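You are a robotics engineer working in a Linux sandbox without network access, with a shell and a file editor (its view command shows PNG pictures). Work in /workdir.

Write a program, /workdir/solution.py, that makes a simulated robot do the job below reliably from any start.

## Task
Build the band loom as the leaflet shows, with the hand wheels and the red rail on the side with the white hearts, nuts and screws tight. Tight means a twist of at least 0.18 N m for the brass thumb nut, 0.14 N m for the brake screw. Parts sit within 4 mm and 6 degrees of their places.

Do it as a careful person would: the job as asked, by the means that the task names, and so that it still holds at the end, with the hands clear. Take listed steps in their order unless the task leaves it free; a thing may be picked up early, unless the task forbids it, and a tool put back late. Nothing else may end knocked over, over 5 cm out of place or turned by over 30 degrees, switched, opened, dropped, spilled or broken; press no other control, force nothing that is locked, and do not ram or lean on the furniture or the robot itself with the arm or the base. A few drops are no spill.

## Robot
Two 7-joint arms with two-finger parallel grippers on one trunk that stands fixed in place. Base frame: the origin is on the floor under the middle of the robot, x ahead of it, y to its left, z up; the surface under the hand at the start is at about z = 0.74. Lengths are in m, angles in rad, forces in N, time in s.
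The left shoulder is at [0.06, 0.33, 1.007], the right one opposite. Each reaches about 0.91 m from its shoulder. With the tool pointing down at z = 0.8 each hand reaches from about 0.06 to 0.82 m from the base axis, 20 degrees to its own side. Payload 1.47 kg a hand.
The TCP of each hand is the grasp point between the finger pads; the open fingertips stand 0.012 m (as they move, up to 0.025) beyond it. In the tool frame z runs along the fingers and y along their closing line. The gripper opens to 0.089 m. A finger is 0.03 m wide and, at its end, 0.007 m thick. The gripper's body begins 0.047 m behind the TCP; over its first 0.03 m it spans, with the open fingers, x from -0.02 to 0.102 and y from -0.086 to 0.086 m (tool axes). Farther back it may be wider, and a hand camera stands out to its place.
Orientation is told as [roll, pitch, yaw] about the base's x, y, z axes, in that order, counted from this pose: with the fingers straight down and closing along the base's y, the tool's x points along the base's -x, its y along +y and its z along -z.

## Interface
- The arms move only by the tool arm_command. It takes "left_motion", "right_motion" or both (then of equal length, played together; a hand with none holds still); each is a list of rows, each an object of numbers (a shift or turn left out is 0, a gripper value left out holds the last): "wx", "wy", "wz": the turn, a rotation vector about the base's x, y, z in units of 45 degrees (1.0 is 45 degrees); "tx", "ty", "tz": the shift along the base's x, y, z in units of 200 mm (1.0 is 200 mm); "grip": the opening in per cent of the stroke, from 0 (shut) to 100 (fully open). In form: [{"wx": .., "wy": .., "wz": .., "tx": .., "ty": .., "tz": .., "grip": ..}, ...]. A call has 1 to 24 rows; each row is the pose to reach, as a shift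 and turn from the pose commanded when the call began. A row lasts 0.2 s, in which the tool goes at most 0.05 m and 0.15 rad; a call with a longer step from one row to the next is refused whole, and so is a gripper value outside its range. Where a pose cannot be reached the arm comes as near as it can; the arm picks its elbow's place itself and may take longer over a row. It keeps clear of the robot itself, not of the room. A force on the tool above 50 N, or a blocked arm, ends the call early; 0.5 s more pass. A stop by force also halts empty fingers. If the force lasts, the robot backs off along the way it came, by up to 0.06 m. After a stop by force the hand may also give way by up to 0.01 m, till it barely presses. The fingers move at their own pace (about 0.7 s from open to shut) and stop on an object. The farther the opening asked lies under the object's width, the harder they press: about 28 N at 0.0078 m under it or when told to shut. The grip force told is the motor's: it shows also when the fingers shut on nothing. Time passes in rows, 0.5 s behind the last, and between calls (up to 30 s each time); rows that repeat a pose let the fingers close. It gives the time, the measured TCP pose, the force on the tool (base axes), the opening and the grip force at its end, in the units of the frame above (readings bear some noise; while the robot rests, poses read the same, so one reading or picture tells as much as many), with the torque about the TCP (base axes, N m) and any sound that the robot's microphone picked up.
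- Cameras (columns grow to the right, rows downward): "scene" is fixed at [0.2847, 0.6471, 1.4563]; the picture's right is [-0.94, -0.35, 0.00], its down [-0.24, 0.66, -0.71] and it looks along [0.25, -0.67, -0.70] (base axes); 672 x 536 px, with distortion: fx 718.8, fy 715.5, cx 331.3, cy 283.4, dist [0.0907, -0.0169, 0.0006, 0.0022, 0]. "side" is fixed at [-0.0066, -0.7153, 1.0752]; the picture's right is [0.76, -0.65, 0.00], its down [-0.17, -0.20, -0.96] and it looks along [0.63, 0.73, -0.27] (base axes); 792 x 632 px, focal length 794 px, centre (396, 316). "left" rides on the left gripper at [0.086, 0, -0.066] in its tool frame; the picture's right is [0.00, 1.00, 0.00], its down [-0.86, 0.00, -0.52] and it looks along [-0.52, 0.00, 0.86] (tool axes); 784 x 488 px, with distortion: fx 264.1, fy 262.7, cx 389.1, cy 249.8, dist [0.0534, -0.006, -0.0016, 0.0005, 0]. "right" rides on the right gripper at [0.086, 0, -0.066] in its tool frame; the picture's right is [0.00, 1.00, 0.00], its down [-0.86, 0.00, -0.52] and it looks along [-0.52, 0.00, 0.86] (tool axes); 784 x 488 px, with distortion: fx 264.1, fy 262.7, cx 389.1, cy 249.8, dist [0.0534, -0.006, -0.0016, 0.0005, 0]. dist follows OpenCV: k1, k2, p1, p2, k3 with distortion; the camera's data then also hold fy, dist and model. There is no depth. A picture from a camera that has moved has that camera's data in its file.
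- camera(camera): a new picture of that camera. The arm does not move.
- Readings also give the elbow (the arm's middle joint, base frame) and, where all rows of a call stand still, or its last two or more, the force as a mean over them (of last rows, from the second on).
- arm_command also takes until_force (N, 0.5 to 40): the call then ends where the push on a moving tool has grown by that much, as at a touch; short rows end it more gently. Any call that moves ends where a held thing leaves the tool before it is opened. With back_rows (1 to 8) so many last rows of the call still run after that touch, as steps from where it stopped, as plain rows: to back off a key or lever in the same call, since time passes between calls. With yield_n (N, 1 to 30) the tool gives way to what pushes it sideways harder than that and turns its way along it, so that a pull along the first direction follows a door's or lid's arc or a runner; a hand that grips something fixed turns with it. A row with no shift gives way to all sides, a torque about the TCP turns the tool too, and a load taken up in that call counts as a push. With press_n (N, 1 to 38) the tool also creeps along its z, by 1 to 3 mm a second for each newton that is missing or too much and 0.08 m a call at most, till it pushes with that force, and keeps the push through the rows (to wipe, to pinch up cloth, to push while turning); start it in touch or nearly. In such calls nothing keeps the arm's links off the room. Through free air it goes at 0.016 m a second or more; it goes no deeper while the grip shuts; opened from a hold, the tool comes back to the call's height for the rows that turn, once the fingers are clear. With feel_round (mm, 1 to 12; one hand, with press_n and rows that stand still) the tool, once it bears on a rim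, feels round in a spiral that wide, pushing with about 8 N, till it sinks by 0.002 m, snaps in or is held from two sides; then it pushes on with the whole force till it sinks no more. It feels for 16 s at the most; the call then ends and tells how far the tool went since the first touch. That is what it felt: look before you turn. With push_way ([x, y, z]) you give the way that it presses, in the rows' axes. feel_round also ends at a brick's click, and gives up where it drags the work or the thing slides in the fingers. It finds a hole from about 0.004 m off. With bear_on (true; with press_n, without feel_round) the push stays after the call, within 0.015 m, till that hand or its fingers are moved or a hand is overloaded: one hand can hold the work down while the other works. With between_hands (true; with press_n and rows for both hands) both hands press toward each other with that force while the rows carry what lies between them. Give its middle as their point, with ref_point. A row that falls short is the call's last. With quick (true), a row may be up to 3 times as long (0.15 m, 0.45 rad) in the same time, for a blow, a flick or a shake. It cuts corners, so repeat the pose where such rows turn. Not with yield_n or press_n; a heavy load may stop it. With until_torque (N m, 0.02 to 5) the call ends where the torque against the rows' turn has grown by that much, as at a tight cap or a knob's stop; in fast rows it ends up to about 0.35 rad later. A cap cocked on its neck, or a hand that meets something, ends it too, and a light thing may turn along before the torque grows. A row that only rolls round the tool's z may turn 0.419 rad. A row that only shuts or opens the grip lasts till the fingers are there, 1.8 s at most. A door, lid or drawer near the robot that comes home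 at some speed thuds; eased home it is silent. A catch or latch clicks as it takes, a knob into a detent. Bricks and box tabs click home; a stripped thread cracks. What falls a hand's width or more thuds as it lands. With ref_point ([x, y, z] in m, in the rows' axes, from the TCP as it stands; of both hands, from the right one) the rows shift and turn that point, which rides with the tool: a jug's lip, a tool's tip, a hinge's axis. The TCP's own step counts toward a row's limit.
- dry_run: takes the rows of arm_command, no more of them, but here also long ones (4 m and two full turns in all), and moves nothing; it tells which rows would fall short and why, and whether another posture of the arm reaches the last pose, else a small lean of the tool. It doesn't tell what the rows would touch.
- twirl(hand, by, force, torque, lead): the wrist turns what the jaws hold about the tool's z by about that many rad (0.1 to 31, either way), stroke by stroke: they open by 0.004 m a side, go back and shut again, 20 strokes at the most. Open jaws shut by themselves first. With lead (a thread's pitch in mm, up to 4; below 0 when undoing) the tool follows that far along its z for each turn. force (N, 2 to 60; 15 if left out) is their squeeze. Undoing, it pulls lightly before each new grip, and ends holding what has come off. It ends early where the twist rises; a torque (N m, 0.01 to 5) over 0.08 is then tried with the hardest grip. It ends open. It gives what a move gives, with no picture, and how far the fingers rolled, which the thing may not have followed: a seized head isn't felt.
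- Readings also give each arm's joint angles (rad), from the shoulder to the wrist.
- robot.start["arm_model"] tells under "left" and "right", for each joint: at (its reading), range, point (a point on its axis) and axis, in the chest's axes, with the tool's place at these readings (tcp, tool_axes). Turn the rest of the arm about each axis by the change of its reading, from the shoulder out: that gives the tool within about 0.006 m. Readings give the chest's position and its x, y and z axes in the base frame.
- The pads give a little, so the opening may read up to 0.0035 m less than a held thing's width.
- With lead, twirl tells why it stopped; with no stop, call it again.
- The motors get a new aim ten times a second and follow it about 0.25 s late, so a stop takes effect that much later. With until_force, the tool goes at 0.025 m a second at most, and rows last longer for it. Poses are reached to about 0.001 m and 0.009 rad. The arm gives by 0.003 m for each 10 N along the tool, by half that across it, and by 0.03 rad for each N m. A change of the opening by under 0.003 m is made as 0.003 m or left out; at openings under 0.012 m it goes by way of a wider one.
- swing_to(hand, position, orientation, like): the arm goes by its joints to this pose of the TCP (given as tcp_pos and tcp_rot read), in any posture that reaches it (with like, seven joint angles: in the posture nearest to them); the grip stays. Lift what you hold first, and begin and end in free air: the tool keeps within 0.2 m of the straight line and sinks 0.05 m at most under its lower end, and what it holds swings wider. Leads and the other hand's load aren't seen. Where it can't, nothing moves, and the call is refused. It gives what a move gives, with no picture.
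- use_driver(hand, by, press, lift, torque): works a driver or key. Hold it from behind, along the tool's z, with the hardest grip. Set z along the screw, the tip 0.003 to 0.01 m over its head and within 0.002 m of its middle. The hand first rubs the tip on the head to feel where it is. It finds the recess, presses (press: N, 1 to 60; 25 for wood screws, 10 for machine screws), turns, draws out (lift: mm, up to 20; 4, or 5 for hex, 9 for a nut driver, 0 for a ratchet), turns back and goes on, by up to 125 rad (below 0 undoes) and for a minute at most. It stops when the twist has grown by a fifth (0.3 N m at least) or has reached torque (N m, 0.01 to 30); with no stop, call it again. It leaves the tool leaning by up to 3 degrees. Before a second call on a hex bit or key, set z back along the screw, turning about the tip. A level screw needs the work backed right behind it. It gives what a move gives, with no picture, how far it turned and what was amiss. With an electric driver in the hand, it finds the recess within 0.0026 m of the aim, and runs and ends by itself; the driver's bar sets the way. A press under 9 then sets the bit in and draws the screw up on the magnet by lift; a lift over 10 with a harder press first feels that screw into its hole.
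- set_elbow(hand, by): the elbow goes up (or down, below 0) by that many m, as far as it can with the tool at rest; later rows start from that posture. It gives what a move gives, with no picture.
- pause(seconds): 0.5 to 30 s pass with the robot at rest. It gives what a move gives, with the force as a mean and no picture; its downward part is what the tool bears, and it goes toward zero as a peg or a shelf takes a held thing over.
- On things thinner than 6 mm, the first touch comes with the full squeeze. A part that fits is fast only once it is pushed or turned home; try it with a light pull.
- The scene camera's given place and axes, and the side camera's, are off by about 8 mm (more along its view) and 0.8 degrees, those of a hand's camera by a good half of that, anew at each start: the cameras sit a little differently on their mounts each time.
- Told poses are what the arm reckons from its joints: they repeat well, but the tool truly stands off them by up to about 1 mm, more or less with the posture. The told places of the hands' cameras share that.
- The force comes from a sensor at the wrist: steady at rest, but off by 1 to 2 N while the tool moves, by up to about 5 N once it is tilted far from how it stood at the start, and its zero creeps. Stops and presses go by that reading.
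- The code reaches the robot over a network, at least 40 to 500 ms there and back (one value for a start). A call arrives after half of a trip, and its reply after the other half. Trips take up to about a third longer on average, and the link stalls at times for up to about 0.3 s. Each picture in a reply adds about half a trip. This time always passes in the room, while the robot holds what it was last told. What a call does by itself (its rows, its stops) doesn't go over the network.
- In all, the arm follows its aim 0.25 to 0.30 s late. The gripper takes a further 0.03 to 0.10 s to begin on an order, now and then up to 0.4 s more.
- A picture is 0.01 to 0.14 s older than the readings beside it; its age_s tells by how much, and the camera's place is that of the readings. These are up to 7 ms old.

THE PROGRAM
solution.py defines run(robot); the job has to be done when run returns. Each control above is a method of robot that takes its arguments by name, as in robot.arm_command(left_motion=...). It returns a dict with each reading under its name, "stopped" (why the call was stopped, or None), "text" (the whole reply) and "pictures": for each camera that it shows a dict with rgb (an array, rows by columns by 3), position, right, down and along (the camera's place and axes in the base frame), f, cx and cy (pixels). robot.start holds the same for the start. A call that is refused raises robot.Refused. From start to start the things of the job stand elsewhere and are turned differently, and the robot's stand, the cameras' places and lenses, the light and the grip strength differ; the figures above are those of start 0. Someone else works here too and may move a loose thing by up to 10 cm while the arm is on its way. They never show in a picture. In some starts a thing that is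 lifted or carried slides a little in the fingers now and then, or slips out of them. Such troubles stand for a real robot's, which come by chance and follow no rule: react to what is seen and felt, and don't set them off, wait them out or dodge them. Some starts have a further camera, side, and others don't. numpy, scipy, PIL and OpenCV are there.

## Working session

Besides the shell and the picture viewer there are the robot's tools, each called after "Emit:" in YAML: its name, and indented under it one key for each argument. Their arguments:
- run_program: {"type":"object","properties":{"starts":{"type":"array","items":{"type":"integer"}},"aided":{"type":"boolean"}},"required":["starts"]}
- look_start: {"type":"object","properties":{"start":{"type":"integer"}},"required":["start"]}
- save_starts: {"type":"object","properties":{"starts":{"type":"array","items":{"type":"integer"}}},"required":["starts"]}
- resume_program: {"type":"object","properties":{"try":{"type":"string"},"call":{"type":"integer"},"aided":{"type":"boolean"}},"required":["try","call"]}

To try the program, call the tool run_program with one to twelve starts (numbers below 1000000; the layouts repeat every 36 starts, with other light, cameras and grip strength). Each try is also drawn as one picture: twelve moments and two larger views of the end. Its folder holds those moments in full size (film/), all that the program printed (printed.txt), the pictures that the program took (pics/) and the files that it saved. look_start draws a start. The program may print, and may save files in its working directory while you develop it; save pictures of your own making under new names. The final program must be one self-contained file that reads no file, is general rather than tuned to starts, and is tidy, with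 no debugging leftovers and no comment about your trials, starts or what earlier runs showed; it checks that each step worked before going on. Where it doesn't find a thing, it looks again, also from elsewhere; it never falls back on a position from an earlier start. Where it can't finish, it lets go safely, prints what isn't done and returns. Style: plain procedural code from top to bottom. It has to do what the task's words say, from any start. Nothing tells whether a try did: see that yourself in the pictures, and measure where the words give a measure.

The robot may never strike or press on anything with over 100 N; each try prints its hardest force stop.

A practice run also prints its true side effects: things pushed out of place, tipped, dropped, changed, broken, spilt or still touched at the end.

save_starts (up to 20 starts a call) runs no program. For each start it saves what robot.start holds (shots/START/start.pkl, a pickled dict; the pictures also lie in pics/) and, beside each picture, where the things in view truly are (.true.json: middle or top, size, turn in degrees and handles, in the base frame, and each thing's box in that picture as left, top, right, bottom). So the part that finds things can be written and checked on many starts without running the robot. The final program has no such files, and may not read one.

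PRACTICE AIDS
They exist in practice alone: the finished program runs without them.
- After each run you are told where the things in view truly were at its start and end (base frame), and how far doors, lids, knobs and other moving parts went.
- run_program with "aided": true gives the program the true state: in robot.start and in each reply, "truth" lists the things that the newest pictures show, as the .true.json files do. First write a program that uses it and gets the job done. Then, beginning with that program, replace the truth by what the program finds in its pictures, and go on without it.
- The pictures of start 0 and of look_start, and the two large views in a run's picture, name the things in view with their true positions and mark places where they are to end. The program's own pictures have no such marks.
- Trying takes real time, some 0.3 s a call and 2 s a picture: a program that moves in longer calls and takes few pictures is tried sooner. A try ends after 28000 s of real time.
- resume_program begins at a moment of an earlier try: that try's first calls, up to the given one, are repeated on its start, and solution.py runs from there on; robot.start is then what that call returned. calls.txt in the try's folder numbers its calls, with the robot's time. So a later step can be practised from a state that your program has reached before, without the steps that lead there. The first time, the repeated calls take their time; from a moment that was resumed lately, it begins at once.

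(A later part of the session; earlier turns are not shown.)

```bash
cd /workdir; ls runs | grep ^036; diff -rq src dev/src_b036; grep -n "DROP\|FELL\|TROUBLE\|found again\|hardest\|FAILED\|PLAN\| loom \[" runs/036_start4064/log.txt | awk '!/stops so far/ || !s++' | grep -v "loom \[0.[6-9]" | cut -c1-190 | sed -n 1,140p | tail -95
```

```text
036_start4037
036_start4040
036_start4043
036_start4046
036_start4049
036_start4052
036_start4055
036_start4058
036_start4061
036_start4064
036_start4067
595:[1888  888] DROP washer 3 8
598:[1891  891] FELL [([0.627, 0.071, 0.84], 0, -34.0), ([0.692, 0.156, 0.752], 0, 122.0)] base [560.8, 28.9, 772.0] yaw -0.3 tilt 0.0
599:[1891  891] TROUBLE the washer slipped out of the fingers
616:[1915  915] found again washer [627.3, 71.1, 839.9] yaw -0.7 tilt 0.0 0.74 False loose
618:[1916  915] PLAN washer left 1.6 final
641:[1967  945] PLAN washer left 1.7 final
664:[2015  977] PLAN nut left 1.5 final
672:[2031  991] DROP nut 17 18
676:[2040  997] FELL [([0.404, 0.3, 0.755], 0, -5.0), ([0.532, 0.026, 0.787], 115, -141.0)] base [560.7, 28.9, 772.0] yaw -0.4 tilt 0.0
677:[2040  997] TROUBLE the nut slipped out of the fingers
699:[2081 1031] found again nut [532.5, 25.6, 788.5] yaw 58.9 tilt 116.4 0.55 False loose
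701:[2084 1031] PLAN nut left 1.5 final
709:[2103 1048] DROP nut 11 18
712:[2111 1053] FELL [([0.634, 0.1, 0.779], 0, -158.0), ([0.534, 0.04, 0.779], 180, -116.0)] base [560.8, 29.0, 772.0] yaw -0.3 tilt 0.0
713:[2111 1053] TROUBLE the nut slipped out of the fingers
730:[2143 1077] found again nut [533.6, 39.6, 778.7] yaw 174.9 tilt 180.0 0.58 False loose
732:[2155 1077] TROUBLE no way to grip the nut was found
755:[2207 1124] found again nut [631.7, 98.3, 783.5] yaw -128.8 tilt 46.2 0.5 False loose
757:[2228 1124] PLAN nut right 12.0 stop
779:[2321 1181] PLAN nut right 9.2 stop
796:[2369 1222] TROUBLE the nut needs a second look
803:[2384 1233] found again nut [403.1, -33.8, 761.1] yaw -43.0 tilt 90.0 0.56 False loose
805:[2390 1233] PLAN nut right 3.4 final
829:[2433 1264] TROUBLE no way to grip the nut was found
847:[2471 1302] found again nut [634.3, 98.9, 779.6] yaw -90.4 tilt 17.4 0.56 False loose
849:[2479 1302] TROUBLE no way to grip the nut was found
865:[2507 1330] found again nut [635.2, 100.2, 779.0] yaw -0.4 tilt 0.0 0.66 True loose
867:[2508 1330] PLAN nut left 2.3 final
880:[2567 1350] loom [0.07 0.04] [-1.2 -0.3  7.1]
889:[2599 1365] loom [0.08 0.03] [0.  0.1 2.4]
891:[2600 1365] TROUBLE the washer does not show where it was
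898:[2621 1376] loom [0.06 0.05] [-0.3  0.1 -4.7]
902:[2637 1381]      ['stops so far: 1, the hardest at 104 N']
903:[2637 1381] TROUBLE the nut slipped out of the fingers
913:[2651 1392] loom [0.06 0.03] [ 0.  -0.1 -5.4]
933:[2705 1416] TROUBLE the left hand came down on something
943:[2719 1427] loom [0.08 0.04] [-0.6 -0.5 -5.7]
955:[2733 1438] found again washer [380.0, 72.1, 840.6] yaw 2.1 tilt 0.0 0.68 False seated
976:[2773 1468] found again nut [356.7, 194.0, 754.5] yaw -15.0 tilt 142.8 0.55 False loose
978:[2795 1468] PLAN nut left 7.8 stop
1006:[2846 1504] PLAN nut left 3.6 final
1046:[2906 1546] PLAN screw right 5.4 stop
1075:[2942 1576] TROUBLE the screw needs a second look
1085:[2954 1586] found again screw [531.3, -113.6, 761.4] yaw 45.1 tilt 90.0 0.56 False loose
1087:[2972 1586] PLAN screw left 3.4 final
1104:[2997 1615] DROP screw 6 20
1109:[3004 1619] FELL [([0.689, -0.355, 0.761], 90, 117.0)] base [428.0, 24.0, 772.0] yaw -44.9 tilt 0.0
1110:[3004 1619] TROUBLE the screw slipped out of the fingers
1126:[3031 1641] found again screw [575.8, -36.5, 764.9] yaw -167.5 tilt 180.0 0.71 False loose
1128:[3039 1641] PLAN screw right 8.4 stop
1145:[3062 1664] DROP screw 15 19
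1150:[3069 1669] FELL [([0.689, -0.355, 0.761], 90, 117.0)] base [428.0, 24.0, 772.0] yaw -44.9 tilt 0.0
1151:[3069 1669] TROUBLE the screw slipped out of the fingers
1163:[3085 1683] found again screw [504.1, -117.5, 765.6] yaw 150.9 tilt 180.0 0.68 False loose
1165:[3090 1683] PLAN screw left 7.8 stop
1190:[3130 1719] TROUBLE the screw slipped out of the fingers
1206:[3164 1744] found again screw [647.1, -109.7, 760.0] yaw -96.5 tilt 90.0 0.56 False loose
1208:[3182 1744] PLAN screw left 3.5 final
1617:[3698 2029] TROUBLE the screw did not go in
1661:[3766 2083] found again screw [526.0, -104.2, 761.2] yaw -135.0 tilt 90.0 0.6 True loose
1663:[3776 2083] PLAN screw left 3.9 final
1707:[3833 2130] PLAN screw right 5.5 stop
1714:[3842 2142] TROUBLE the screw does not show where it was
1726:[3855 2155] found again screw [689.1, -354.2, 762.1] yaw 93.0 tilt 90.0 0.57 True loose
1728:[3858 2155] PLAN screw right 5.6 stop
1761:[3902 2195] TROUBLE the screw needs a second look
1773:[3915 2208] found again screw [521.6, -99.9, 761.8] yaw -134.8 tilt 90.0 0.63 False loose
1775:[3922 2208] PLAN screw left 4.1 final
1836:[3993 2268] PLAN heddle right 1.7 final
1851:[4006 2283] DROP heddle 7 17
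1856:[4011 2286] FELL [([0.58, -0.108, 0.753], 88, -112.0)] base [427.7, 23.4, 772.0] yaw -44.9 tilt 0.0
1857:[4011 2286] TROUBLE the heddle slipped out of the fingers
1869:[4032 2299] found again heddle [580.9, -107.5, 752.5] yaw -113.5 tilt 88.5 0.63 False loose
1871:[4036 2299] PLAN heddle left 5.4 final
1890:[4061 2329] DROP heddle 15 20
1895:[4069 2334] FELL [([0.449, 0.039, 0.804], 104, 129.0)] base [427.7, 23.4, 772.0] yaw -44.9 tilt 0.0
1896:[4069 2334] TROUBLE the heddle slipped out of the fingers
1916:[4096 2355] found again heddle [441.9, 25.3, 807.1] yaw -52.1 tilt 75.6 0.54 False loose
1918:[4096 2355] TROUBLE no way to grip the heddle was found
1938:[4127 2384] found again heddle [449.0, 39.1, 804.6] yaw 126.6 tilt 105.3 0.67 False loose
1940:[4128 2384] TROUBLE no way to grip the heddle was found
1962:[4160 2416] found again heddle [449.2, 39.6, 804.3] yaw 127.6 tilt 104.7 0.67 True loose
1980:[4209 2448] TROUBLE no way to grip the heddle was found
2000:[4241 2467] found again heddle [440.7, 21.3, 805.5] yaw 136.1 tilt 102.7 0.59 False loose
2002:[4242 2467] TROUBLE no way to grip the heddle was found
2022:[4293 2495] found again heddle [440.6, 21.9, 806.6] yaw 133.4 tilt 104.5 0.65 True loose
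2044:[4354 2542] TROUBLE no way to grip the heddle was found
2068:[4395 2573] found again heddle [425.1, 5.8, 806.5] yaw 133.5 tilt 106.5 0.69 False loose
2070:[4397 2573] PLAN heddle right 10.8 stop
2087:[4427 2604] DROP heddle 11 14
2092:[4433 2609] FELL [([0.624, -0.022, 0.753], 88, -135.0)] base [427.7, 23.8, 772.0] yaw -44.9 tilt 0.0
2093:[4433 2609] TROUBLE the heddle slipped out of the fingers
2105:[4450 2623] found again heddle [624.4, -21.3, 753.5] yaw -135.0 tilt 87.7 0.76 False loose
2107:[4454 2623] PLAN heddle left 7.4 stop
2141:[4507 2664] PLAN heddle left 4.6 final
```

```bash
cd /workdir; sed -n 865,945p runs/036_start4064/log.txt | grep -v "stops so far" | cut -c1-210
```

```text
[2507 1330] found again nut [635.2, 100.2, 779.0] yaw -0.4 tilt 0.0 0.66 True loose
[2507 1330] === checkpoint 604 nut 278MB cpu 294
[2508 1330] PLAN nut left 2.3 final
[2512 1336] #605 arm_c l n=14  p=[635.6, 100.0, 854.4] r=[0, 0, -90] F=[-0.5, 0.1, -0.3] gap=39.6 q357=[0.1, -0.0, 2.0] 
[2513 1336] #606 picture 155 left
[2513 1336] pick nut 0.68 [-0.1  0.1 -0.  -0.   0.  -0. ] [635.1, 100.3, 779.0] yaw -0.4 tilt 0.0
[2514 1337] #607 arm_c l n=2  p=[634.7, 100.7, 839.5] r=[0, 0, -90] F=[-0.3, 0.3, -0.5] gap=39.6 q357=[0.1, -0.1, 2.0] 
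[2516 1341] #608 arm_c l n=16 {'until_force': 4} p=[636.1, 100.6, 799.6] r=[0, 0, -90] F=[-0.4, 0.2, -0.3] gap=39.6 q357=[0.1, -0.1, 2.0] 
[2518 1342] #609 arm_c l n=1  p=[635.5, 101.1, 799.6] r=[0, 0, -90] F=[-0.4, 0.1, -0.4] gap=25.6 q357=[0.1, -0.1, 2.0] 
[2527 1344] #610 arm_c l n=3 {'until_force': 7} p=[635.5, 101.3, 830.0] r=[0, 0, -90] F=[-0.7, 0.2, -1.5] gap=25.6 q357=[0.1, -0.0, 2.0] 
[2558 1349] #611 arm_c l n=20  p=[494.0, 26.5, 901.6] r=[1, 0, 151] F=[0.0, -7.2, -1.0] gap=26.5 q357=[0.5, -0.1, 0.2] 
[2558 1349]      ['heard: thud, thud']
[2563 1350] #612 arm_c l n=2  p=[493.5, 32.6, 900.2] r=[0, 0, 149] F=[-1.6, -4.3, -0.6] gap=26.5 q357=[0.5, -0.2, 0.2] 
[2564 1350] #613 picture 156 left
[2566 1350] in hand 0.05 [ 0.4 -0.5  0.  -0. ] -0.07 [ 0.  -0.6 -2.  -2.2] 
[2567 1350] loom [0.07 0.04] [-1.2 -0.3  7.1]
[2577 1352] #614 arm_c l n=5  p=[555.8, 67.0, 956.3] r=[8, -1, 150] F=[-0.4, -0.2, -0.8] gap=25.6 q357=[0.5, -0.0, -0.0] 
[2577 1352] #615 picture 157 left
[2584 1357] #616 arm_c l n=16  p=[551.3, 62.9, 957.4] r=[-9, -1, 59] F=[-0.4, 0.1, -0.9] gap=25.6 q357=[0.7, -0.2, -1.5] 
[2584 1357]      ['heard: thud, thud']
[2585 1357] #617 picture 158 left
[2593 1362] #618 arm_c l n=20  p=[533.2, 62.9, 947.1] r=[16, 5, -173] F=[-0.6, 0.0, -0.8] gap=25.6 q357=[0.5, 0.2, 0.4] 
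[2597 1365] #619 arm_c l n=11  p=[527.4, 66.0, 952.9] r=[16, -14, -120] F=[-0.5, 0.3, -0.9] gap=25.6 q357=[0.4, 0.4, 1.3] 
[2598 1365] #620 picture 159 left
[2599 1365] loom [0.08 0.03] [0.  0.1 2.4]
[2600 1365]    round washer 0.01 2.8 [ 0.6  0.4 -0.  -0.  -0.  -0. ]
[2600 1365] TROUBLE the washer does not show where it was
[2605 1368] #621 arm_c l n=7  p=[529.2, 40.7, 957.1] r=[9, -1, -149] F=[-0.5, 0.4, -0.8] gap=25.6 q357=[0.4, 0.0, 1.1] 
[2606 1368] #622 picture 160 left
[2612 1372] #623 arm_c l n=15  p=[528.3, 37.8, 957.5] r=[-9, -1, 119] F=[-0.6, 0.2, -0.9] gap=25.6 q357=[0.6, -0.4, -0.2] 
[2613 1372] #624 picture 161 left
[2620 1376] #625 arm_c l n=15  p=[526.1, 64.4, 953.0] r=[-16, -14, 30] F=[-0.7, 0.2, -0.8] gap=25.6 q357=[0.8, -0.2, -2.0] 
[2621 1376] #626 picture 162 left
[2621 1376] loom [0.06 0.05] [-0.3  0.1 -4.7]
[2625 1376] #627 picture 163 left
[2626 1376] in hand 0.75 [ 1.7  0.2  0.  -0.1] 0.51 [ 0.5  0.2  0.7 -2.5] 
[2637 1381] #628 arm_c l n=11  p=[412.1, 129.3, 803.4] r=[-1, -1, 31] F=[-2.2, 0.4, 3.5] gap=17.2 q357=[0.8, -0.1, -2.0] stopped in row 11 (left hand): the force on the tool passed its limit at 104 N (the readi
[2637 1381] TROUBLE the nut slipped out of the fingers
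[2642 1384] #629 arm_c l n=9  p=[546.5, 88.9, 948.3] r=[-15, 5, 57] F=[-0.6, 0.1, -0.3] gap=88.3 q357=[0.8, 0.1, -1.7] 
[2643 1384] #630 picture 164 left
[2646 1388] #631 arm_c l n=15  p=[553.9, 64.1, 957.2] r=[9, -1, 151] F=[-0.5, 0.1, -0.5] gap=88.3 q357=[0.5, -0.0, -0.0] 
[2647 1388] #632 picture 165 left
[2649 1392] #633 arm_c l n=15  p=[528.2, 65.8, 953.3] r=[16, -15, -120] F=[-0.7, 0.3, -0.4] gap=88.3 q357=[0.4, 0.4, 1.3] 
[2650 1392] #634 picture 166 left
[2651 1392] loom [0.06 0.03] [ 0.  -0.1 -5.4]
[2658 1395] #635 arm_c l n=7  p=[455.9, 34.3, 978.2] r=[9, -1, -149] F=[-0.5, 0.3, -0.3] gap=88.3 q357=[0.5, 0.1, 1.1] 
[2658 1395] #636 picture 167 left
[2661 1399] #637 arm_c l n=16  p=[460.8, 46.9, 977.9] r=[-9, -1, 119] F=[-0.4, -0.2, -0.6] gap=88.3 q357=[0.5, -0.2, -0.3] 
[2662 1399] #638 picture 168 left
[2668 1403] #639 arm_c l n=15  p=[474.1, 65.1, 977.4] r=[-16, -14, 30] F=[-0.6, 0.1, -0.3] gap=88.3 q357=[0.3, -0.1, -2.0] 
[2669 1403] #640 picture 169 left
[2676 1407] #641 arm_c l n=8  p=[383.6, 116.3, 850.5] r=[0, -3, 30] F=[-0.5, -0.1, -0.4] gap=88.3 q357=[0.3, -0.0, -2.0] 
[2677 1407] #642 picture 170 left
[2691 1412] #643 arm_c l n=18  p=[340.5, 167.8, 830.1] r=[19, 13, 125] F=[-0.7, 0.1, -0.1] gap=88.3 q357=[0.3, 0.7, -1.2] 
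[2691 1412] #644 picture 171 left
[2700 1415] #645 arm_c l n=14  p=[306.4, 50.9, 844.0] r=[-27, -3, 176] F=[-8.8, 7.0, 16.7] gap=84.8 q357=[0.7, -0.4, 1.2] 
[2705 1416] #646 arm_c l n=3  p=[308.2, 52.5, 868.8] r=[-28, -3, 177] F=[-1.2, 0.5, 0.5] gap=88.3 q357=[0.7, -0.4, 1.1] 
[2705 1416] TROUBLE the left hand came down on something
[2710 1420] #647 arm_c l n=12  p=[529.2, 41.2, 957.1] r=[9, -1, -149] F=[-0.7, -0.1, -0.4] gap=88.3 q357=[0.5, -0.0, 1.1] 
[2711 1420] #648 picture 172 left
[2714 1424] #649 arm_c l n=15  p=[528.2, 37.8, 956.9] r=[-9, -1, 119] F=[-0.6, 0.2, -0.5] gap=88.3 q357=[0.6, -0.4, -0.2] 
[2715 1424] #650 picture 173 left
[2718 1427] #651 arm_c l n=15  p=[526.7, 64.7, 953.7] r=[-16, -14, 30] F=[-0.6, 0.3, -0.1] gap=88.3 q357=[0.8, -0.2, -2.0] 
[2718 1427] #652 picture 174 left
[2719 1427] loom [0.08 0.04] [-0.6 -0.5 -5.7]
[2720 1427] loom [0.91 0.88] [-0.2 -0.   0.5]
[2720 1427]    round red rail 0.84 1.75 [ 1.2 -0.1 -0.   0.3 -0.1 36.5]
```

```bash
cd /workdir; sed -n 575,660p runs/036_start4064/log.txt | grep -v "picture" | cut -c1-170 | grep -v arm_c; cat dev/z5.py
```

```text
[1855  857] TROUBLE the washer was not gripped as planned
[1868  870] found again washer [391.0, 391.6, 751.8] yaw 3.2 tilt 0.0 0.82 False loose
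[1868  870] === checkpoint 404 washer 278MB cpu 202
[1870  870] PLAN washer left 1.7 final
[1874  876] pick washer 0.84 [ 0. -0. -0.  0.  0. -0.] [391.1, 391.6, 751.8] yaw 3.2 tilt 0.0
[1888  888] DROP washer 3 8
[1891  891] FELL [([0.627, 0.071, 0.84], 0, -34.0), ([0.692, 0.156, 0.752], 0, 122.0)] base [560.8, 28.9, 772.0] yaw -0.3 tilt 0.0
[1891  891] TROUBLE the washer slipped out of the fingers
[1904  904] loom [0.75 0.72] [ 0.1 -0.1 -0.3]
[1904  904]    round red rail 0.85 2.73 [ 0.4  0.7  0.1 -0.   0.1  0.5]
[1904  904]    round blue rail 0.83 2.72 [-0.1  0.2  0.  -0.4  0.4 -0.6]
[1915  915] found again washer [627.3, 71.1, 839.9] yaw -0.7 tilt 0.0 0.74 False loose
[1915  915] === checkpoint 427 washer 278MB cpu 206
[1916  915] PLAN washer left 1.6 final
[1922  922] pick washer 0.88 [ 0.   0.3  0.   0.1  0.  -0. ] [627.3, 71.4, 839.9] yaw -0.7 tilt 0.0
[1934  931] in hand 0.62 [ 0.8 -0.3 -0.   0.2] 0.42 [ 0.1 -0.3  0.4  0.5] 
[1934  931] loom [0.86 0.83] [-0.3 -0.1 -0.5]
[1960  943] left -0.1 aim, at [ 0.   0.  -0.2 -0. ] push [-0.3  0.2]
[1965  945] loom [0.82 0.79] [-0.1 -0.   0.5]
[1965  945] placed 0.77 [ 0.5 -0.3  0.   0.1  0.  -0. ]
[1965  945] === checkpoint 442 washer 278MB cpu 208
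[1967  945] PLAN washer left 1.7 final
[1971  950] pick washer 0.84 [ 0.5 -0.2 -0.  -0.   0.1 -0. ] [692.8, 156.0, 752.4] yaw 0.4 tilt 0.0
[1989  963] in hand 0.63 [ 1.6 -0.3  0.1 -0.1] 0.37 [ 0.6 -0.3  1.4  9.1] 
[1989  963] loom [0.83 0.8 ] [ 0.2  0.2 -1. ]
[2009  975] left 0.5 aim, at [0.  0.  0.1 0. ] push [ 0.2 -0.3]
"""z5 RUN name: truth of a thing over the pictures, when it changes"""
from lib import *
R=records(sys.argv[1]); last={}
for i,r in enumerate(R):
    for t in r['truth'] or []:
        if not any(w in t['name'] for w in sys.argv[2:]): continue
        key=(t['name'],tuple(np.round(np.array(t['centre'])/0.004).astype(int)))
        if key not in last: print(i,'call',r['call'],t['name'],t['centre'],t.get('yaw'),t.get('tilt'))
        last[key]=1
```

```bash
cd /workdir; wc -l src/*.py; cat src/i_task.py
```

```text
   178 src/a_head.py
   180 src/b_model.py
   280 src/c_arm.py
   206 src/d_see.py
   394 src/e_find.py
   186 src/f_survey.py
   249 src/g_plan.py
   445 src/h_handle.py
   100 src/i_task.py
  2218 total


# ---------------------------------------------------------------- the loom

def seats():
    """The leaflet's steps 2 to 9: where each part goes, how far it slides in, and the twist that makes it tight."""
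    base, rail = every("base")[0], every("red rail")[0]
    along, across = turn(Z, 90), turn(Y, 90)
    rows = [("notched post", base, (x, y, 18), along, 16, 0) for y in (-110, 110) for x in (68, -68)]
    rows += [("grooved post", base, (x, 0, 18), turn(Z, -90 * np.sign(x)), 105, 0) for x in (59, -59)]
    rows += [("warp beam", base, (0, 110, 38), across, 20, 0), ("cloth beam", base, (0, -110, 38), across, 20, 0)]
    rows += [("red rail", base, (-68, 0, 55), along, 37, 0), ("blue rail", base, (68, 0, 55), along, 37, 0)]
    rows += [("washer", base, (x, 0, 68), along, 25, 0) for x in (68, -68)]
    rows += [("nut", base, (x, 0, 85), along, 11, 0.26) for x in (68, -68)]
    rows += [("screw", rail, (x, 0, 11), along, 14, 0.2) for x in (110, -110)]
    rows += [("heddle", base, (0, 0, 45), along, 53, 0)]
    return [make_spot(on, pose(np.array(at) * MM, R), depth * MM, kind=kind, torque=torque,
                      part=None, tight=not torque, turned=0, mishaps=0)
            for kind, on, at, R, depth, torque in rows]


def undone():
    return [seat for seat in S["seats"] if not (seat["part"] and seat["tight"])]


def recover():
    """Empties the hands and finds what is missing, after a look at the loom if it may have been pushed."""
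    missing = [thing["last"][:3, 3] for thing in lost(S["things"])]
    if any(S["held"].values()) or (missing and covers("base", np.array(missing), 0.02).any()):
        check_loom()
    for hand in HANDS:
        if S["held"][hand]:
            put_aside(hand)
    for thing in lost(S["things"]):
        find_again(thing)


def work_on(seat):
    """Makes one move toward a seat: tightens its part, brings one to it, or sets one down for a better grip."""
    if seat["part"]:
        return fasten(seat)
    parts = loose(every(seat["kind"]))
    way = plan(parts, seat)
    if way["cost"] > 99 or way["thing"].get("doubts", 0) > 4:
        free_up(way["thing"] if way["cost"] < 99 else min(parts, key=lambda p: (p.get("doubts", 0), p["merit"])))
        raise Blocked(f"no way to grip the {seat['kind']} was found")
    log("PLAN", seat["kind"], way["hand"], round(way["cost"], 1), "final" if way["spot"] is seat else "stop")
    end = way["take"]
    try:
        pick_up(way)
        end = way["put"]
        set_down(way)
    except Trouble as trouble:
        if isinstance(trouble, Blocked) or S["held"][way["hand"]]:
            S["failed"].append((way["hand"], end))
        raise


def build():
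    """Takes the leaflet's steps in their order, and after a mishap goes on from how things then stand."""
    for _ in range(150):
        try:
            recover()
            if not undone():
                check_loom()
                return
            checkpoint(undone()[0]["kind"])
            work_on(undone()[0])
        except (Trouble, S["robot"].Refused) as trouble:
            say("Trying again:", trouble)
            log("TROUBLE", trouble)
            seat = (undone() or S["seats"][-1:])[0]
            seat["mishaps"] += 1
            if seat["mishaps"] > 24:
                raise
    raise Trouble("there were too many moves")


def clear_hands():
    """Sets down what is still held, and takes both hands away from the work."""
    for hand in HANDS:
        for step in (put_aside, let_down, park):
            try:
                if S["held"][hand] or step is park:
                    step(hand)
            except (Trouble, S["robot"].Refused) as trouble:
                print("While clearing the hands:", trouble)


def run(robot):
    try:
        set_up(robot)
        find_parts(look_round())
        S["seats"] = seats()
        build()
    except Exception as trouble:
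        print(f"Giving up ({type(trouble).__name__}):", trouble)
    clear_hands()
    left = [seat["kind"] for seat in undone()] if S["seats"] else ["all parts"]
    print("Not done: " + ", ".join(left) if left else "The loom is built.")
```

```bash
cd /workdir; cat src/h_handle.py
```

```text
# ---------------------------------------------------------------- keeping track

def seated():
    return [seat["part"] for seat in S["seats"] if seat["part"]]


def claim(thing):
    """Notes the seat in which a thing sits, or on whose thread it stands."""
    model = S["models"][thing["kind"]]
    for seat in empty_seats(thing["kind"]):
        goal = spot_pose(seat)
        x, y, z = thing["pose"][:3, 3] - goal[:3, 3]
        z -= np.clip(z, -THREAD * bool(seat["torque"]), 0)
        angle = angles_to(model, thing["pose"][:3, :3], goal[None, :3, :3])[0]
        leeway = 3 if seat["turned"] > 6 else 1
        if length(np.array([x, y, z])) < 3 * MM * leeway and angle < np.clip(0.2 / model["radius"], 1.5, 8) * leeway:
            seat["part"] = thing


def covered(thing):
    """Whether a part lies on this one, or did when it was last seen."""
    boxes = placed_boxes(S["models"][thing["kind"]], shifted(thing["pose"], 0.01 * Z))
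    parts = [(part["kind"], part["pose"]) for part in seated()]
    parts += [(part["kind"], part["last"]) for part in lost(S["things"])]
    return any(gaps(boxes, placed_boxes(S["models"][kind], T)).min() < -2 * MM
               for kind, T in parts if T[2, 3] > thing["pose"][2, 3] + 5 * MM)


def loose(things):
    return [thing for thing in things if not any(thing is part for part in seated())]


def shift_loom(T):
    """Gives the base a new pose, and with it the parts in their seats."""
    base = every("base")[0]
    back, base["pose"] = inverse(base["pose"]), levelled(T, BASE_Z)
    for part in seated():
        part["pose"] = base["pose"] @ back @ part["pose"]


def refit(thing, views, others):
    """Fits a resting thing anew in close views; gives how well and how fully it shows there, and its pose."""
    kind = thing["kind"]
    flat = laid_flat(S["models"][kind], thing["pose"])
    give = 0.002 if flat is not None and length(step_between(flat, thing["pose"])[3:]) < 0.02 else 0.02
    spread = (0.002, 0.002, give / 20, give, give, 0.05)
    T = fit_pose(kind, thing["pose"], views, others, (6, 4, 3, 2, 1.5, 1.5), spread)
    return *agreement(kind, T, views, others), T


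def follow_loom(views, held=()):
    """Measures the base anew, for the work may have dragged it; tells how well it shows."""
    base, fits = every("base")[0], []
    model, others, start = S["models"]["base"], known([base]) + list(held), base["pose"]
    x, y, angle = (a.ravel() for a in np.meshgrid(np.arange(-24, 25, 2), np.arange(-24, 25, 2), np.arange(-6, 7)))
    tries, scores = start @ pose(np.c_[x, y, 0 * x] * MM, turn(Z, angle)), np.zeros(len(x))
    for view in views:
        edges = shown_edges(model, start, view, others)[::2]
        if len(edges):
            scores += len(edges) * outline_match(model, tries, prepared(view, "blue", ()), 2 * MM, edges)[1]
    for T, bonus in ((start, 0.03), (tries[np.argmax(scores)], 0)):
        shift_loom(T)
        score, count, T = refit(base, views, others)
        fits.append((score * (count > 0.05) + bonus, T))
    score, T = max(fits, key=lambda fit: fit[0])
    log("loom", np.round([fit[0] for fit in fits], 2), (step_between(start, T) * 1000)[[0, 1, 5]].round(1))
    shift_loom(T if score > SURE else start)
    return score


def lose(thing):
    """Notes that a thing is not known to be where it was."""
    thing.update(last=thing["pose"], pose=None)
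    for seat in S["seats"]:
        if seat["part"] is thing:
            seat["part"] = None


def check_round(views, things):
    """Makes sure that those of the things that are near by are where they were."""
    missing = []
    for thing in things:
        near = [view for view in views if length(view["camera"][:3, 3] - thing["pose"][:3, 3]) < 0.32]
        if near and thing["kind"] not in ("mat", "leaflet", "base"):
            score, count, T = refit(thing, near, known([thing]))
            moved = len(near) > 1 and length(T[:3, 3] - thing["pose"][:3, 3]) > (3 + thing.get("doubts", 0)) * MM
            log("   round", thing["kind"], round(score, 2), round(count, 2), (step_between(thing["pose"], T) * 1000).round(1)) if count > 0.5 and score < 0.45 or len(views) > 1 and not loose([thing]) else None
            if count > 0.5 and (moved or score < 0.28 - 0.14 * thing.get("doubts", 0)):
                missing.append(thing)
    for thing in missing:
        lose(thing)
    if missing:
        raise Trouble(f"the {missing[0]['kind']} does not show where it was")


def find_again(thing):
    """Looks for a thing at its last place, then round it, then everywhere."""
    last = thing["last"][:3, 3].copy()
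    views = look_closer(last, 3, 0.2 + S["models"][thing["kind"]]["size"] / 3)
    find([thing], views, last, 0.012, 0.45 - 0.05 * thing.get("doubts", 0), True)
    if thing["pose"] is None and not seek([thing], views, last, 0.14):
        if thing["kind"] not in GRIPS:
            S["things"] = [other for other in S["things"] if other is not thing]
            return
        seek_everywhere([thing], views, 1)
    stayed = length(thing["pose"][:3, 3] - thing["last"][:3, 3]) < 4 * MM
    thing.update(doubts=thing.get("doubts", 0) + 1 if stayed else 0, views=None)
    claim(thing)
    if thing["doubts"] > 1:
        check_round(views, loose(known([thing])))
    log("found again", thing["kind"], desc(thing["pose"]), round(thing["merit"], 2), stayed, "loose" if loose([thing]) else "seated")


def check_loom():
    """Looks at the loom from several sides, follows it if it was moved, and checks the parts that may have left it."""
    base = every("base")[0]
    views = look_closer(on_base(0, 0, 20), 3, 0.24)
    if follow_loom(views) < SURE:
        things, S["things"] = S["things"], [thing for thing in S["things"] if thing["kind"] == "mat"]
        fits = [c for c in candidates("base", views, base["pose"][:3, 3], 0.13, 0, 2) if c["merit"] > 0.25]
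        S["things"] = things
        if fits:
            shift_loom(aligned(S["models"]["base"], base["pose"], max(fits, key=lambda c: c["merit"])["pose"]))
            follow_loom(views)
    parts = [seat["part"] for seat in S["seats"] if seat["part"] and not (seat["torque"] and seat["tight"])]
    check_round(views, [part for part in parts if not covered(part)])


def locate(spot, view, held=()):
    """Measures in a picture what a spot is on; tells whether that shows."""
    under = spot["on"]
    if under["kind"] == "mat":
        return True
    if follow_loom([view], held) < SURE and under["kind"] == "base":
        return False
    if under["kind"] != "base":
        score, _, T = refit(under, [view], known([under]) + list(held))
        log("ref", round(score, 2), (step_between(under["pose"], T) * 1000).round(1))
        if score < LIKELY:
            return False
        under["pose"] = T
    return True


# ---------------------------------------------------------------- picking up and setting down

def reach_in(hand, tool):
    """Goes the last stretch along the fingers; tells whether they got there without meeting anything."""
    rows = [backed(tool, d * MM) for d in np.arange(37.5, -1, -2.5)]
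    stopped = move(hand, backed(tool, 0.04), rest=1) or move(hand, rows, until_force=4)
    return not stopped or length(step_between(tool, tool_pose(hand))[:3]) < 3 * MM


def back_off(hand, gap):
    grip(hand, gap)
    move(hand, backed(tool_pose(hand), APPROACH), pace=0.4, rest=1)


def pick_up(way):
    """Looks at the part from close by, grips it and lifts it."""
    hand, thing, gap = way["hand"], way["thing"], way["width"] + way["play"]
    travel(hand, backed(way["take"], APPROACH), gap)
    view = take_view(hand)
    score, _, T = refit(thing, [view], known([thing]))
    step, doubts = step_between(thing["pose"], T), thing.get("doubts", 0)
    log("pick", thing["kind"], round(score, 2), (step * 1000).round(1), desc(T))
    if (score < 0.48 - 0.12 * doubts or length(step[:3]) > 5 * MM * (1 + doubts)
            or twin_gain(thing["kind"], T, [view], known([thing])) > 4 * (1 + doubts)):
        lose(thing)
        raise Trouble(f"the {thing['kind']} does not show where it was")
    tool, thing["pose"] = T @ inverse(thing["pose"]) @ way["take"], T
    check_round([view], loose(known([thing])))
    depth, reached = depth_of(thing), reach_in(hand, tool)
    if reached:
        grip(hand, 0)
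    lose(thing)
    if not reached or not -2.8 * MM < finger_gap(hand) - way["width"] < 1.2 * MM:
        S["failed"].append((hand, way["take"]))
        back_off(hand, gap)
        raise Trouble(f"the {thing['kind']} was not gripped as planned")
    off = apply(inverse(tool_pose(hand)), tool[:3, 3]) * [1, 0, 1]
    thing.update(in_hand=pose(off) @ inverse(way["grip"]), width=finger_gap(hand), doubts=0)
    S["held"][hand] = thing
    if move(hand, shifted(tool_pose(hand), Z * (depth + HOVER)), pace=0.3, until_force=7):
        let_go(hand, gap)
        lose(thing)
        raise Trouble(f"the {thing['kind']} could not be lifted")


def see_in_hand(hand, view, doubt=0.1):
    """Measures how the part sits between the fingers; a slide has to fit better than no slide by the doubt."""
    thing, tool, others = S["held"][hand], view["tool"], known()
    kind, start, view = thing["kind"], view["tool"] @ thing["in_hand"], dict(view, gap=view["gap"] + 3 * MM)
    model, level = S["models"][kind], unit(np.cross(tool[:3, 1], Z))
    axes = np.stack([level, tool[:3, 1], np.cross(level, tool[:3, 1])], 1)
    pad = pose(apply(tool, Z * (tip_reach(thing["width"]) - 6 * MM)), axes)
    expected = len(shown_edges(model, start, view, others))

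    def fit(shift, angle, spread, doubt):
        guess = pad @ pose(np.array(shift) * MM, turn(Y, angle)) @ inverse(pad) @ start
        T = fit_pose(kind, guess, [view], others, (5, 4, 3, 2), (7e-4, 1e-3, spread[0], 0.003, spread[1], 0.003), axes)
        aside, across, rise, _, angle, _ = step_between(np.eye(4), inverse(pad) @ T @ inverse(start) @ pad)
        shown = min(len(shown_edges(model, T, view, others)) / max(expected, 1), 1)
        cost = doubt * (2 if -rise < 2 * MM and abs(angle) < 0.1 else 1) + 15 * abs(aside) + max(-4 * rise, 30 * rise)
        cost += (0.35 + (9 if model["round"] else 3) * doubt) * abs(angle)
        return agreement(kind, T, [view], others)[0] * shown - cost, across / MM, T

    fits = [fit((aside, across, 0), 0, (15e-5, 0.002), 0) for aside in (-1.5, 0, 1.5) for across in (-1.5, 0, 1.5)]
    across = max(fits, key=lambda fit: fit[0])[1]
    fits += [fit((0, across, -drop), angle, (0.004, 0.04), doubt)
             for drop in (-3, 0, 3, 6, 10, 15) for angle in (0, -6, 6, -13, 13, -22, 22)]
    worth, _, T = max(fits, key=lambda fit: fit[0])
    log("in hand", *[f"{f[0]:.2f} {(step_between(np.eye(4), inverse(pad) @ f[2] @ inverse(start) @ pad) * 1000)[[0, 1, 2, 4]].round(1)}" for f in (max(fits[:9], key=lambda fit: fit[0]), max(fits[9:], key=lambda fit: fit[0]))], "SLID" * bool(worth > max(f[0] for f in fits[:9])))
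    if worth > 0.22:
        thing["in_hand"] = inverse(tool) @ T
    return worth


def line_up(way, doubt):
    """Holds the part over its spot and measures both in one picture; gives the tool pose that seats it."""
    hand, thing, spot, tool = way["hand"], way["thing"], way["spot"], way["put"]
    model, checked = S["models"][thing["kind"]], False
    for _ in range(5):
        tool = aligned(model, tool @ thing["in_hand"], spot_pose(spot)) @ inverse(thing["in_hand"])
        if length(step_between(tool, way["put"]) * np.repeat([1, 0.05], 3)) > 5 * MM and np.isinf(efforts(
                tool[None], way["width"], PLAY / 2, spot["depth"], obstacles())[HANDS.index(hand), 0]):
            raise Trouble(f"the {thing['kind']} has slid too far in the fingers")
        travel(hand, shifted(tool, Z * (spot["depth"] + HOVER)))
        view = take_view(hand)
        see_in_hand(hand, view, doubt)
        if not locate(spot, view, [dict(thing, pose=view["tool"] @ thing["in_hand"])]) and not checked:
            check_loom()
            checked = True
            continue
        better = aligned(model, tool @ thing["in_hand"], spot_pose(spot)) @ inverse(thing["in_hand"])
        step = step_between(tool, better)
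        if length(step[:3]) < 4 * MM and length(step[3:]) < 0.07:
            return better
    raise Trouble(f"the {thing['kind']} could not be lined up")


def sink(hand, goal, level=np.inf):
    """Lowers the tool gently onto a pose till it bears; below the level, it makes sure that it didn't just graze."""
    while True:
        rises = np.arange(tool_pose(hand)[2, 3] - goal[2, 3], 0, -1.25 * MM)[1:]
        stopped = move(hand, shifted(goal, np.outer(np.r_[rises, 0], Z)), until_force=4)
        if not stopped or tool_pose(hand)[2, 3] > level - 0.7 * MM:
            return
        level = tool_pose(hand)[2, 3]


def lower(hand, tool, depth, patience):
    """Lowers the part into its seat; tells how much too high it ends.

    Where it meets a rim, it is lifted a little and tried at the likeliest place that has not failed yet,
    and rather on the side to which the rim pushes it.
    """
    across = unit(tool[:3, 1] * [1, 1, 0])
    grid = np.stack(np.meshgrid(np.arange(-16, 17), np.arange(-12, 13)), 2) * 0.2
    prior, shifts = np.exp(-length(grid / [0.8, 0.6])), MM * grid @ [np.cross(Z, across), across]
    aim, lift, level, tries, unloaded = tool, depth + HOVER, np.inf, 0, contact_force(hand)
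    while True:
        move(hand, [pose([*tool_pose(hand)[:2, 3], tool[2, 3] + lift], tool[:3, :3]), shifted(aim, lift * Z)], rest=1)
        sink(hand, shifted(aim, -5 * MM * Z), tool[2, 3] + level)
        here, push = tool_pose(hand)[:3, 3], (contact_force(hand) - unloaded)[:2]
        left, tries = here[2] - tool[2, 3], tries - 1
        log("left", round(left * 1000, 1), "aim, at", (np.array([np.cross(Z, across), across]) @ np.c_[aim[:3, 3] - tool[:3, 3], here - tool[:3, 3]] * 1000).T.ravel().round(1), "push", (np.array([np.cross(Z, across), across])[:, :2] @ push).round(1))
        if left < level - 3 * MM:
            level, aims, chances, tries = left, shifted(aim, shifts), prior, 6 if left < SLACK else patience
        if left < 2 * MM or not tries:
            return left
        away = aims[..., :2, 3] - here[:2]
        chances = chances * (1 - 0.85 * np.exp(-(length(away) / (0.55 * MM)) ** 4))
        chances = chances * (1 - 0.3 * np.exp(-(length(aims[..., :2, 3] - aim[:2, 3]) / (0.4 * MM)) ** 2))
        chances = chances * np.exp(np.clip(length(push) - 1.2, 0, 1) * np.tanh(away @ unit(push) / (0.5 * MM)))
        aim, lift = aims.reshape(-1, 4, 4)[np.argmax(cv2.GaussianBlur(chances, (0, 0), 2))], left + 2.5 * MM


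def let_go(hand, gap):
    thing = S["held"][hand]
    thing["pose"], S["held"][hand] = tool_pose(hand) @ thing["in_hand"], None
    back_off(hand, gap)


def set_down(way):
    """Sets the held part in its spot, lets go, and sees that it stays there.

    A toppled post that will not enter its pit is taken to be on its head.  A screw may roll or tip on the mat,
    and a part that is put aside may have sat askew in the fingers, so these have to be found anew.
    """
    hand, thing, spot, left = way["hand"], way["thing"], way["spot"], 0
    for doubt in (0.1, 0.03):
        tool = line_up(way, doubt)
        if spot["depth"]:
            left = lower(hand, tool, spot["depth"], 10 if thing.get("toppled") else 32)
        else:
            sink(hand, shifted(tool, -0.015 * Z))
        if left < SLACK:
            break
        move(hand, shifted(tool_pose(hand), Z * (spot["depth"] + HOVER - left)), pace=0.2)
    else:
        if thing.get("toppled") and left < 0.02:
            thing["in_hand"] = thing["in_hand"] @ pose(R=turn(Y, 180))
        raise Trouble(f"the {thing['kind']} did not go in")
    let_go(hand, way["width"] + way["play"])
    view = take_view(hand)
    shown = locate(spot, view, [thing])
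    thing["pose"] = aligned(S["models"][thing["kind"]], thing["pose"], spot_pose(spot))
    score, _, T = refit(thing, [view], known([thing]))
    step = step_between(thing["pose"], T)
    log("placed", round(score, 2), (step * 1000).round(1))
    if "torque" in spot:
        spot.update(tight=not spot["torque"], turned=0)
    if not shown or left > 3 * MM or score < 0.35 or length(step[:3]) > 2.5 * MM or length(step[3:]) > 0.08:
        lose(thing)
        raise Trouble(f"the {thing['kind']} needs a second look")
    if spot["on"]["kind"] == "mat" or "rail" in thing["kind"]:
        thing["pose"] = T
    claim(thing)
    if spot["on"]["kind"] == "mat" and (thing["kind"] == "screw" or "take" not in way):
        lose(thing)
    check_round([view], loose(known([thing])))


def put_aside(hand):
    """Sets the held part down on the mat or back in its holder; failing that, on what is under it."""
    thing, mat, around = S["held"][hand], every("mat")[0], obstacles()
    see_in_hand(hand, take_view(hand))
    grips = dict(tools=inverse(thing["in_hand"])[None], widths=np.array([thing["width"]]))
    spots = stopovers(thing, around)
    if thing["kind"] in HOLDERS and any(length(holder["pose"][:2, 3] - thing["last"][:2, 3]) < 0.01
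                                        for holder in every(HOLDERS[thing["kind"]])):
        spots.append(make_spot(mat, inverse(mat["pose"]) @ thing["last"], 0.018))
    here, ways = tool_pose(hand), []
    for spot in spots:
        costs, tools = holds(thing["kind"], spot, around, grips, np.array([True]), PLAY / 2)
        cost, put = costs[HANDS.index(hand), 0], tools[HANDS.index(hand), 0]
        cost += 3 * length(put[:3, 3] - here[:3, 3]) - 100 * spot["depth"]
        ways.append(dict(cost=cost, hand=hand, thing=thing, spot=spot, put=put, width=thing["width"], play=PLAY / 2))
    ways.sort(key=lambda way: way["cost"])
    for way in [way for way in ways if way["cost"] < 99][:2]:
        try:
            return set_down(way)
        except Trouble:
            if not S["held"][hand]:
                raise
    if ways:
        here = tool_pose(hand)
        travel(hand, pose([*spot_pose(ways[0]["spot"])[:2, 3], max(here[2, 3], CRUISE_Z + 0.048)], here[:3, :3]))
    let_down(hand)


def let_down(hand):
    """Lowers the held part till it bears on whatever is under it, and lets go."""
    thing = S["held"][hand]
    sink(hand, shifted(tool_pose(hand), Z * (TABLE_Z - tool_pose(hand)[2, 3])))
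    let_go(hand, thing["width"] + PLAY)
    lose(thing)


def push_free(thing):
    """Pushes a part that can't be gripped where it lies into the open, with shut fingers."""
    lose(thing)
    thing["doubts"] = 1
    way = way_out(thing)
    hand, tool, thing["pushed"] = way["hand"], way["tool"], way["shift"]
    S["failed"].append((hand, tool))
    travel(hand, backed(tool, APPROACH), 0)
    reached = reach_in(hand, tool)
    if reached and way["on_top"]:
        sink(hand, shifted(tool, -8 * MM * Z))
        move(hand, shifted(tool_pose(hand), way["shift"]), pace=0.05, press_n=4, push_way=[0, 0, -1])
    elif reached:
        if move(hand, shifted(tool, way["shift"]), pace=0.2, until_force=5):
            thing["pushed"] = -way["shift"]
        move(hand, shifted(tool_pose(hand), -4 * MM * unit(way["shift"])))
    back_off(hand, 0)


def free_up(thing):
    """Looks again at a part that no way leads from; if it does lie so, lifts or else pushes it into the open."""
    if not thing.get("doubts"):
        return lose(thing)
    way = any_grip(thing)
    if way["cost"] > 99 or thing["doubts"] > 4:
        return push_free(thing)
    pick_up(way)
    put_aside(way["hand"])


def fasten(seat):
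    """Grips a nut or screw that stands on its thread from above, and turns it till it is tight."""
    thing, kind = seat["part"], seat["kind"]
    radius, underside = S["models"][kind]["drums"][0, :2]
    gap, rise = 2 * radius + PLAY, underside + 2 * MM + tip_reach(2 * radius) - THREAD
    tools = pose(spot_pose(seat)[:3, 3] + rise * Z, turn(Z, np.arange(0, 360, 15)) @ TOOL_AT_ZERO)
    costs = efforts(tools, 2 * radius, PLAY, HOVER, obstacles([thing]))
    k, g = np.unravel_index(np.argmin(costs), costs.shape)
    if np.isinf(costs[k, g]):
        raise Blocked(f"the {kind} can't be reached from above")
    hand = HANDS[k]
    travel(hand, backed(tools[g], APPROACH), gap)
    on_thread(seat, take_view(hand))
    home, stopped = pose(spot_pose(seat)[:3, 3] + rise * Z, tools[g, :3, :3]), None
    if not reach_in(hand, backed(home, THREAD - thread_run(seat))):
        stopped = "the fingers met something"
        S["failed"].append((hand, tools[g]))
    for _ in range(0 if stopped else 4):
        reply = command("twirl", hand=hand, by=15, lead=PITCH / MM, torque=seat["torque"])
        stopped, seat["turned"] = reply["stopped"], seat["turned"] + abs(reply["fingers rolled"])
        if stopped:
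            break
        if tool_pose(hand)[2, 3] < home[2, 3] + 0.5 * MM:
            move(hand, backed(tool_pose(hand), 2.5 * MM))
    back_off(hand, gap)
    log("turned", seat["turned"])
    drop = on_thread(seat, take_view(hand))
    if "torque" not in str(stopped) or max(drop, thread_run(seat)) < 0.75 * THREAD:
        lose(thing)
        raise Trouble(f"the {kind} is not tight: {stopped}")
    seat["tight"] = True
    thing["pose"] = aligned(S["models"][kind], thing["pose"], shifted(spot_pose(seat), -THREAD * Z))


def thread_run(seat):
    """How far the turns made so far should have taken a nut or screw down its thread."""
    return min(seat["turned"] * PITCH / (2 * np.pi), THREAD)


def on_thread(seat, view):
    """Makes sure that a nut or screw is on its thread, and measures how far down it is."""
    thing, kind = seat["part"], seat["kind"]
    shown, axis, others = locate(seat, view), spot_pose(seat), known([thing])
    spread = (4e-4, 4e-4, 0.004, 0.01, 0.01, 1e-4)
    fits = [fit_pose(kind, shifted(axis, -drop * Z), [view], others, spread=spread)
            for drop in np.arange(0, 1.1 * THREAD, THREAD / 2)]
    score, T = max(((agreement(kind, T, [view], others)[0], T) for T in fits), key=lambda fit: fit[0])
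    log("on thread", round(score, 2), (step_between(axis, T) * 1000).round(1), desc(T))
    thing["pose"] = shifted(axis, -thread_run(seat) * Z)
    if score * (shown or thing.get("doubts", 0) > 0) < 0.3 - 0.1 * thing.get("doubts", 0):
        lose(thing)
        raise Trouble(f"the {kind} does not show on its thread")
    return axis[2, 3] - T[2, 3]
```

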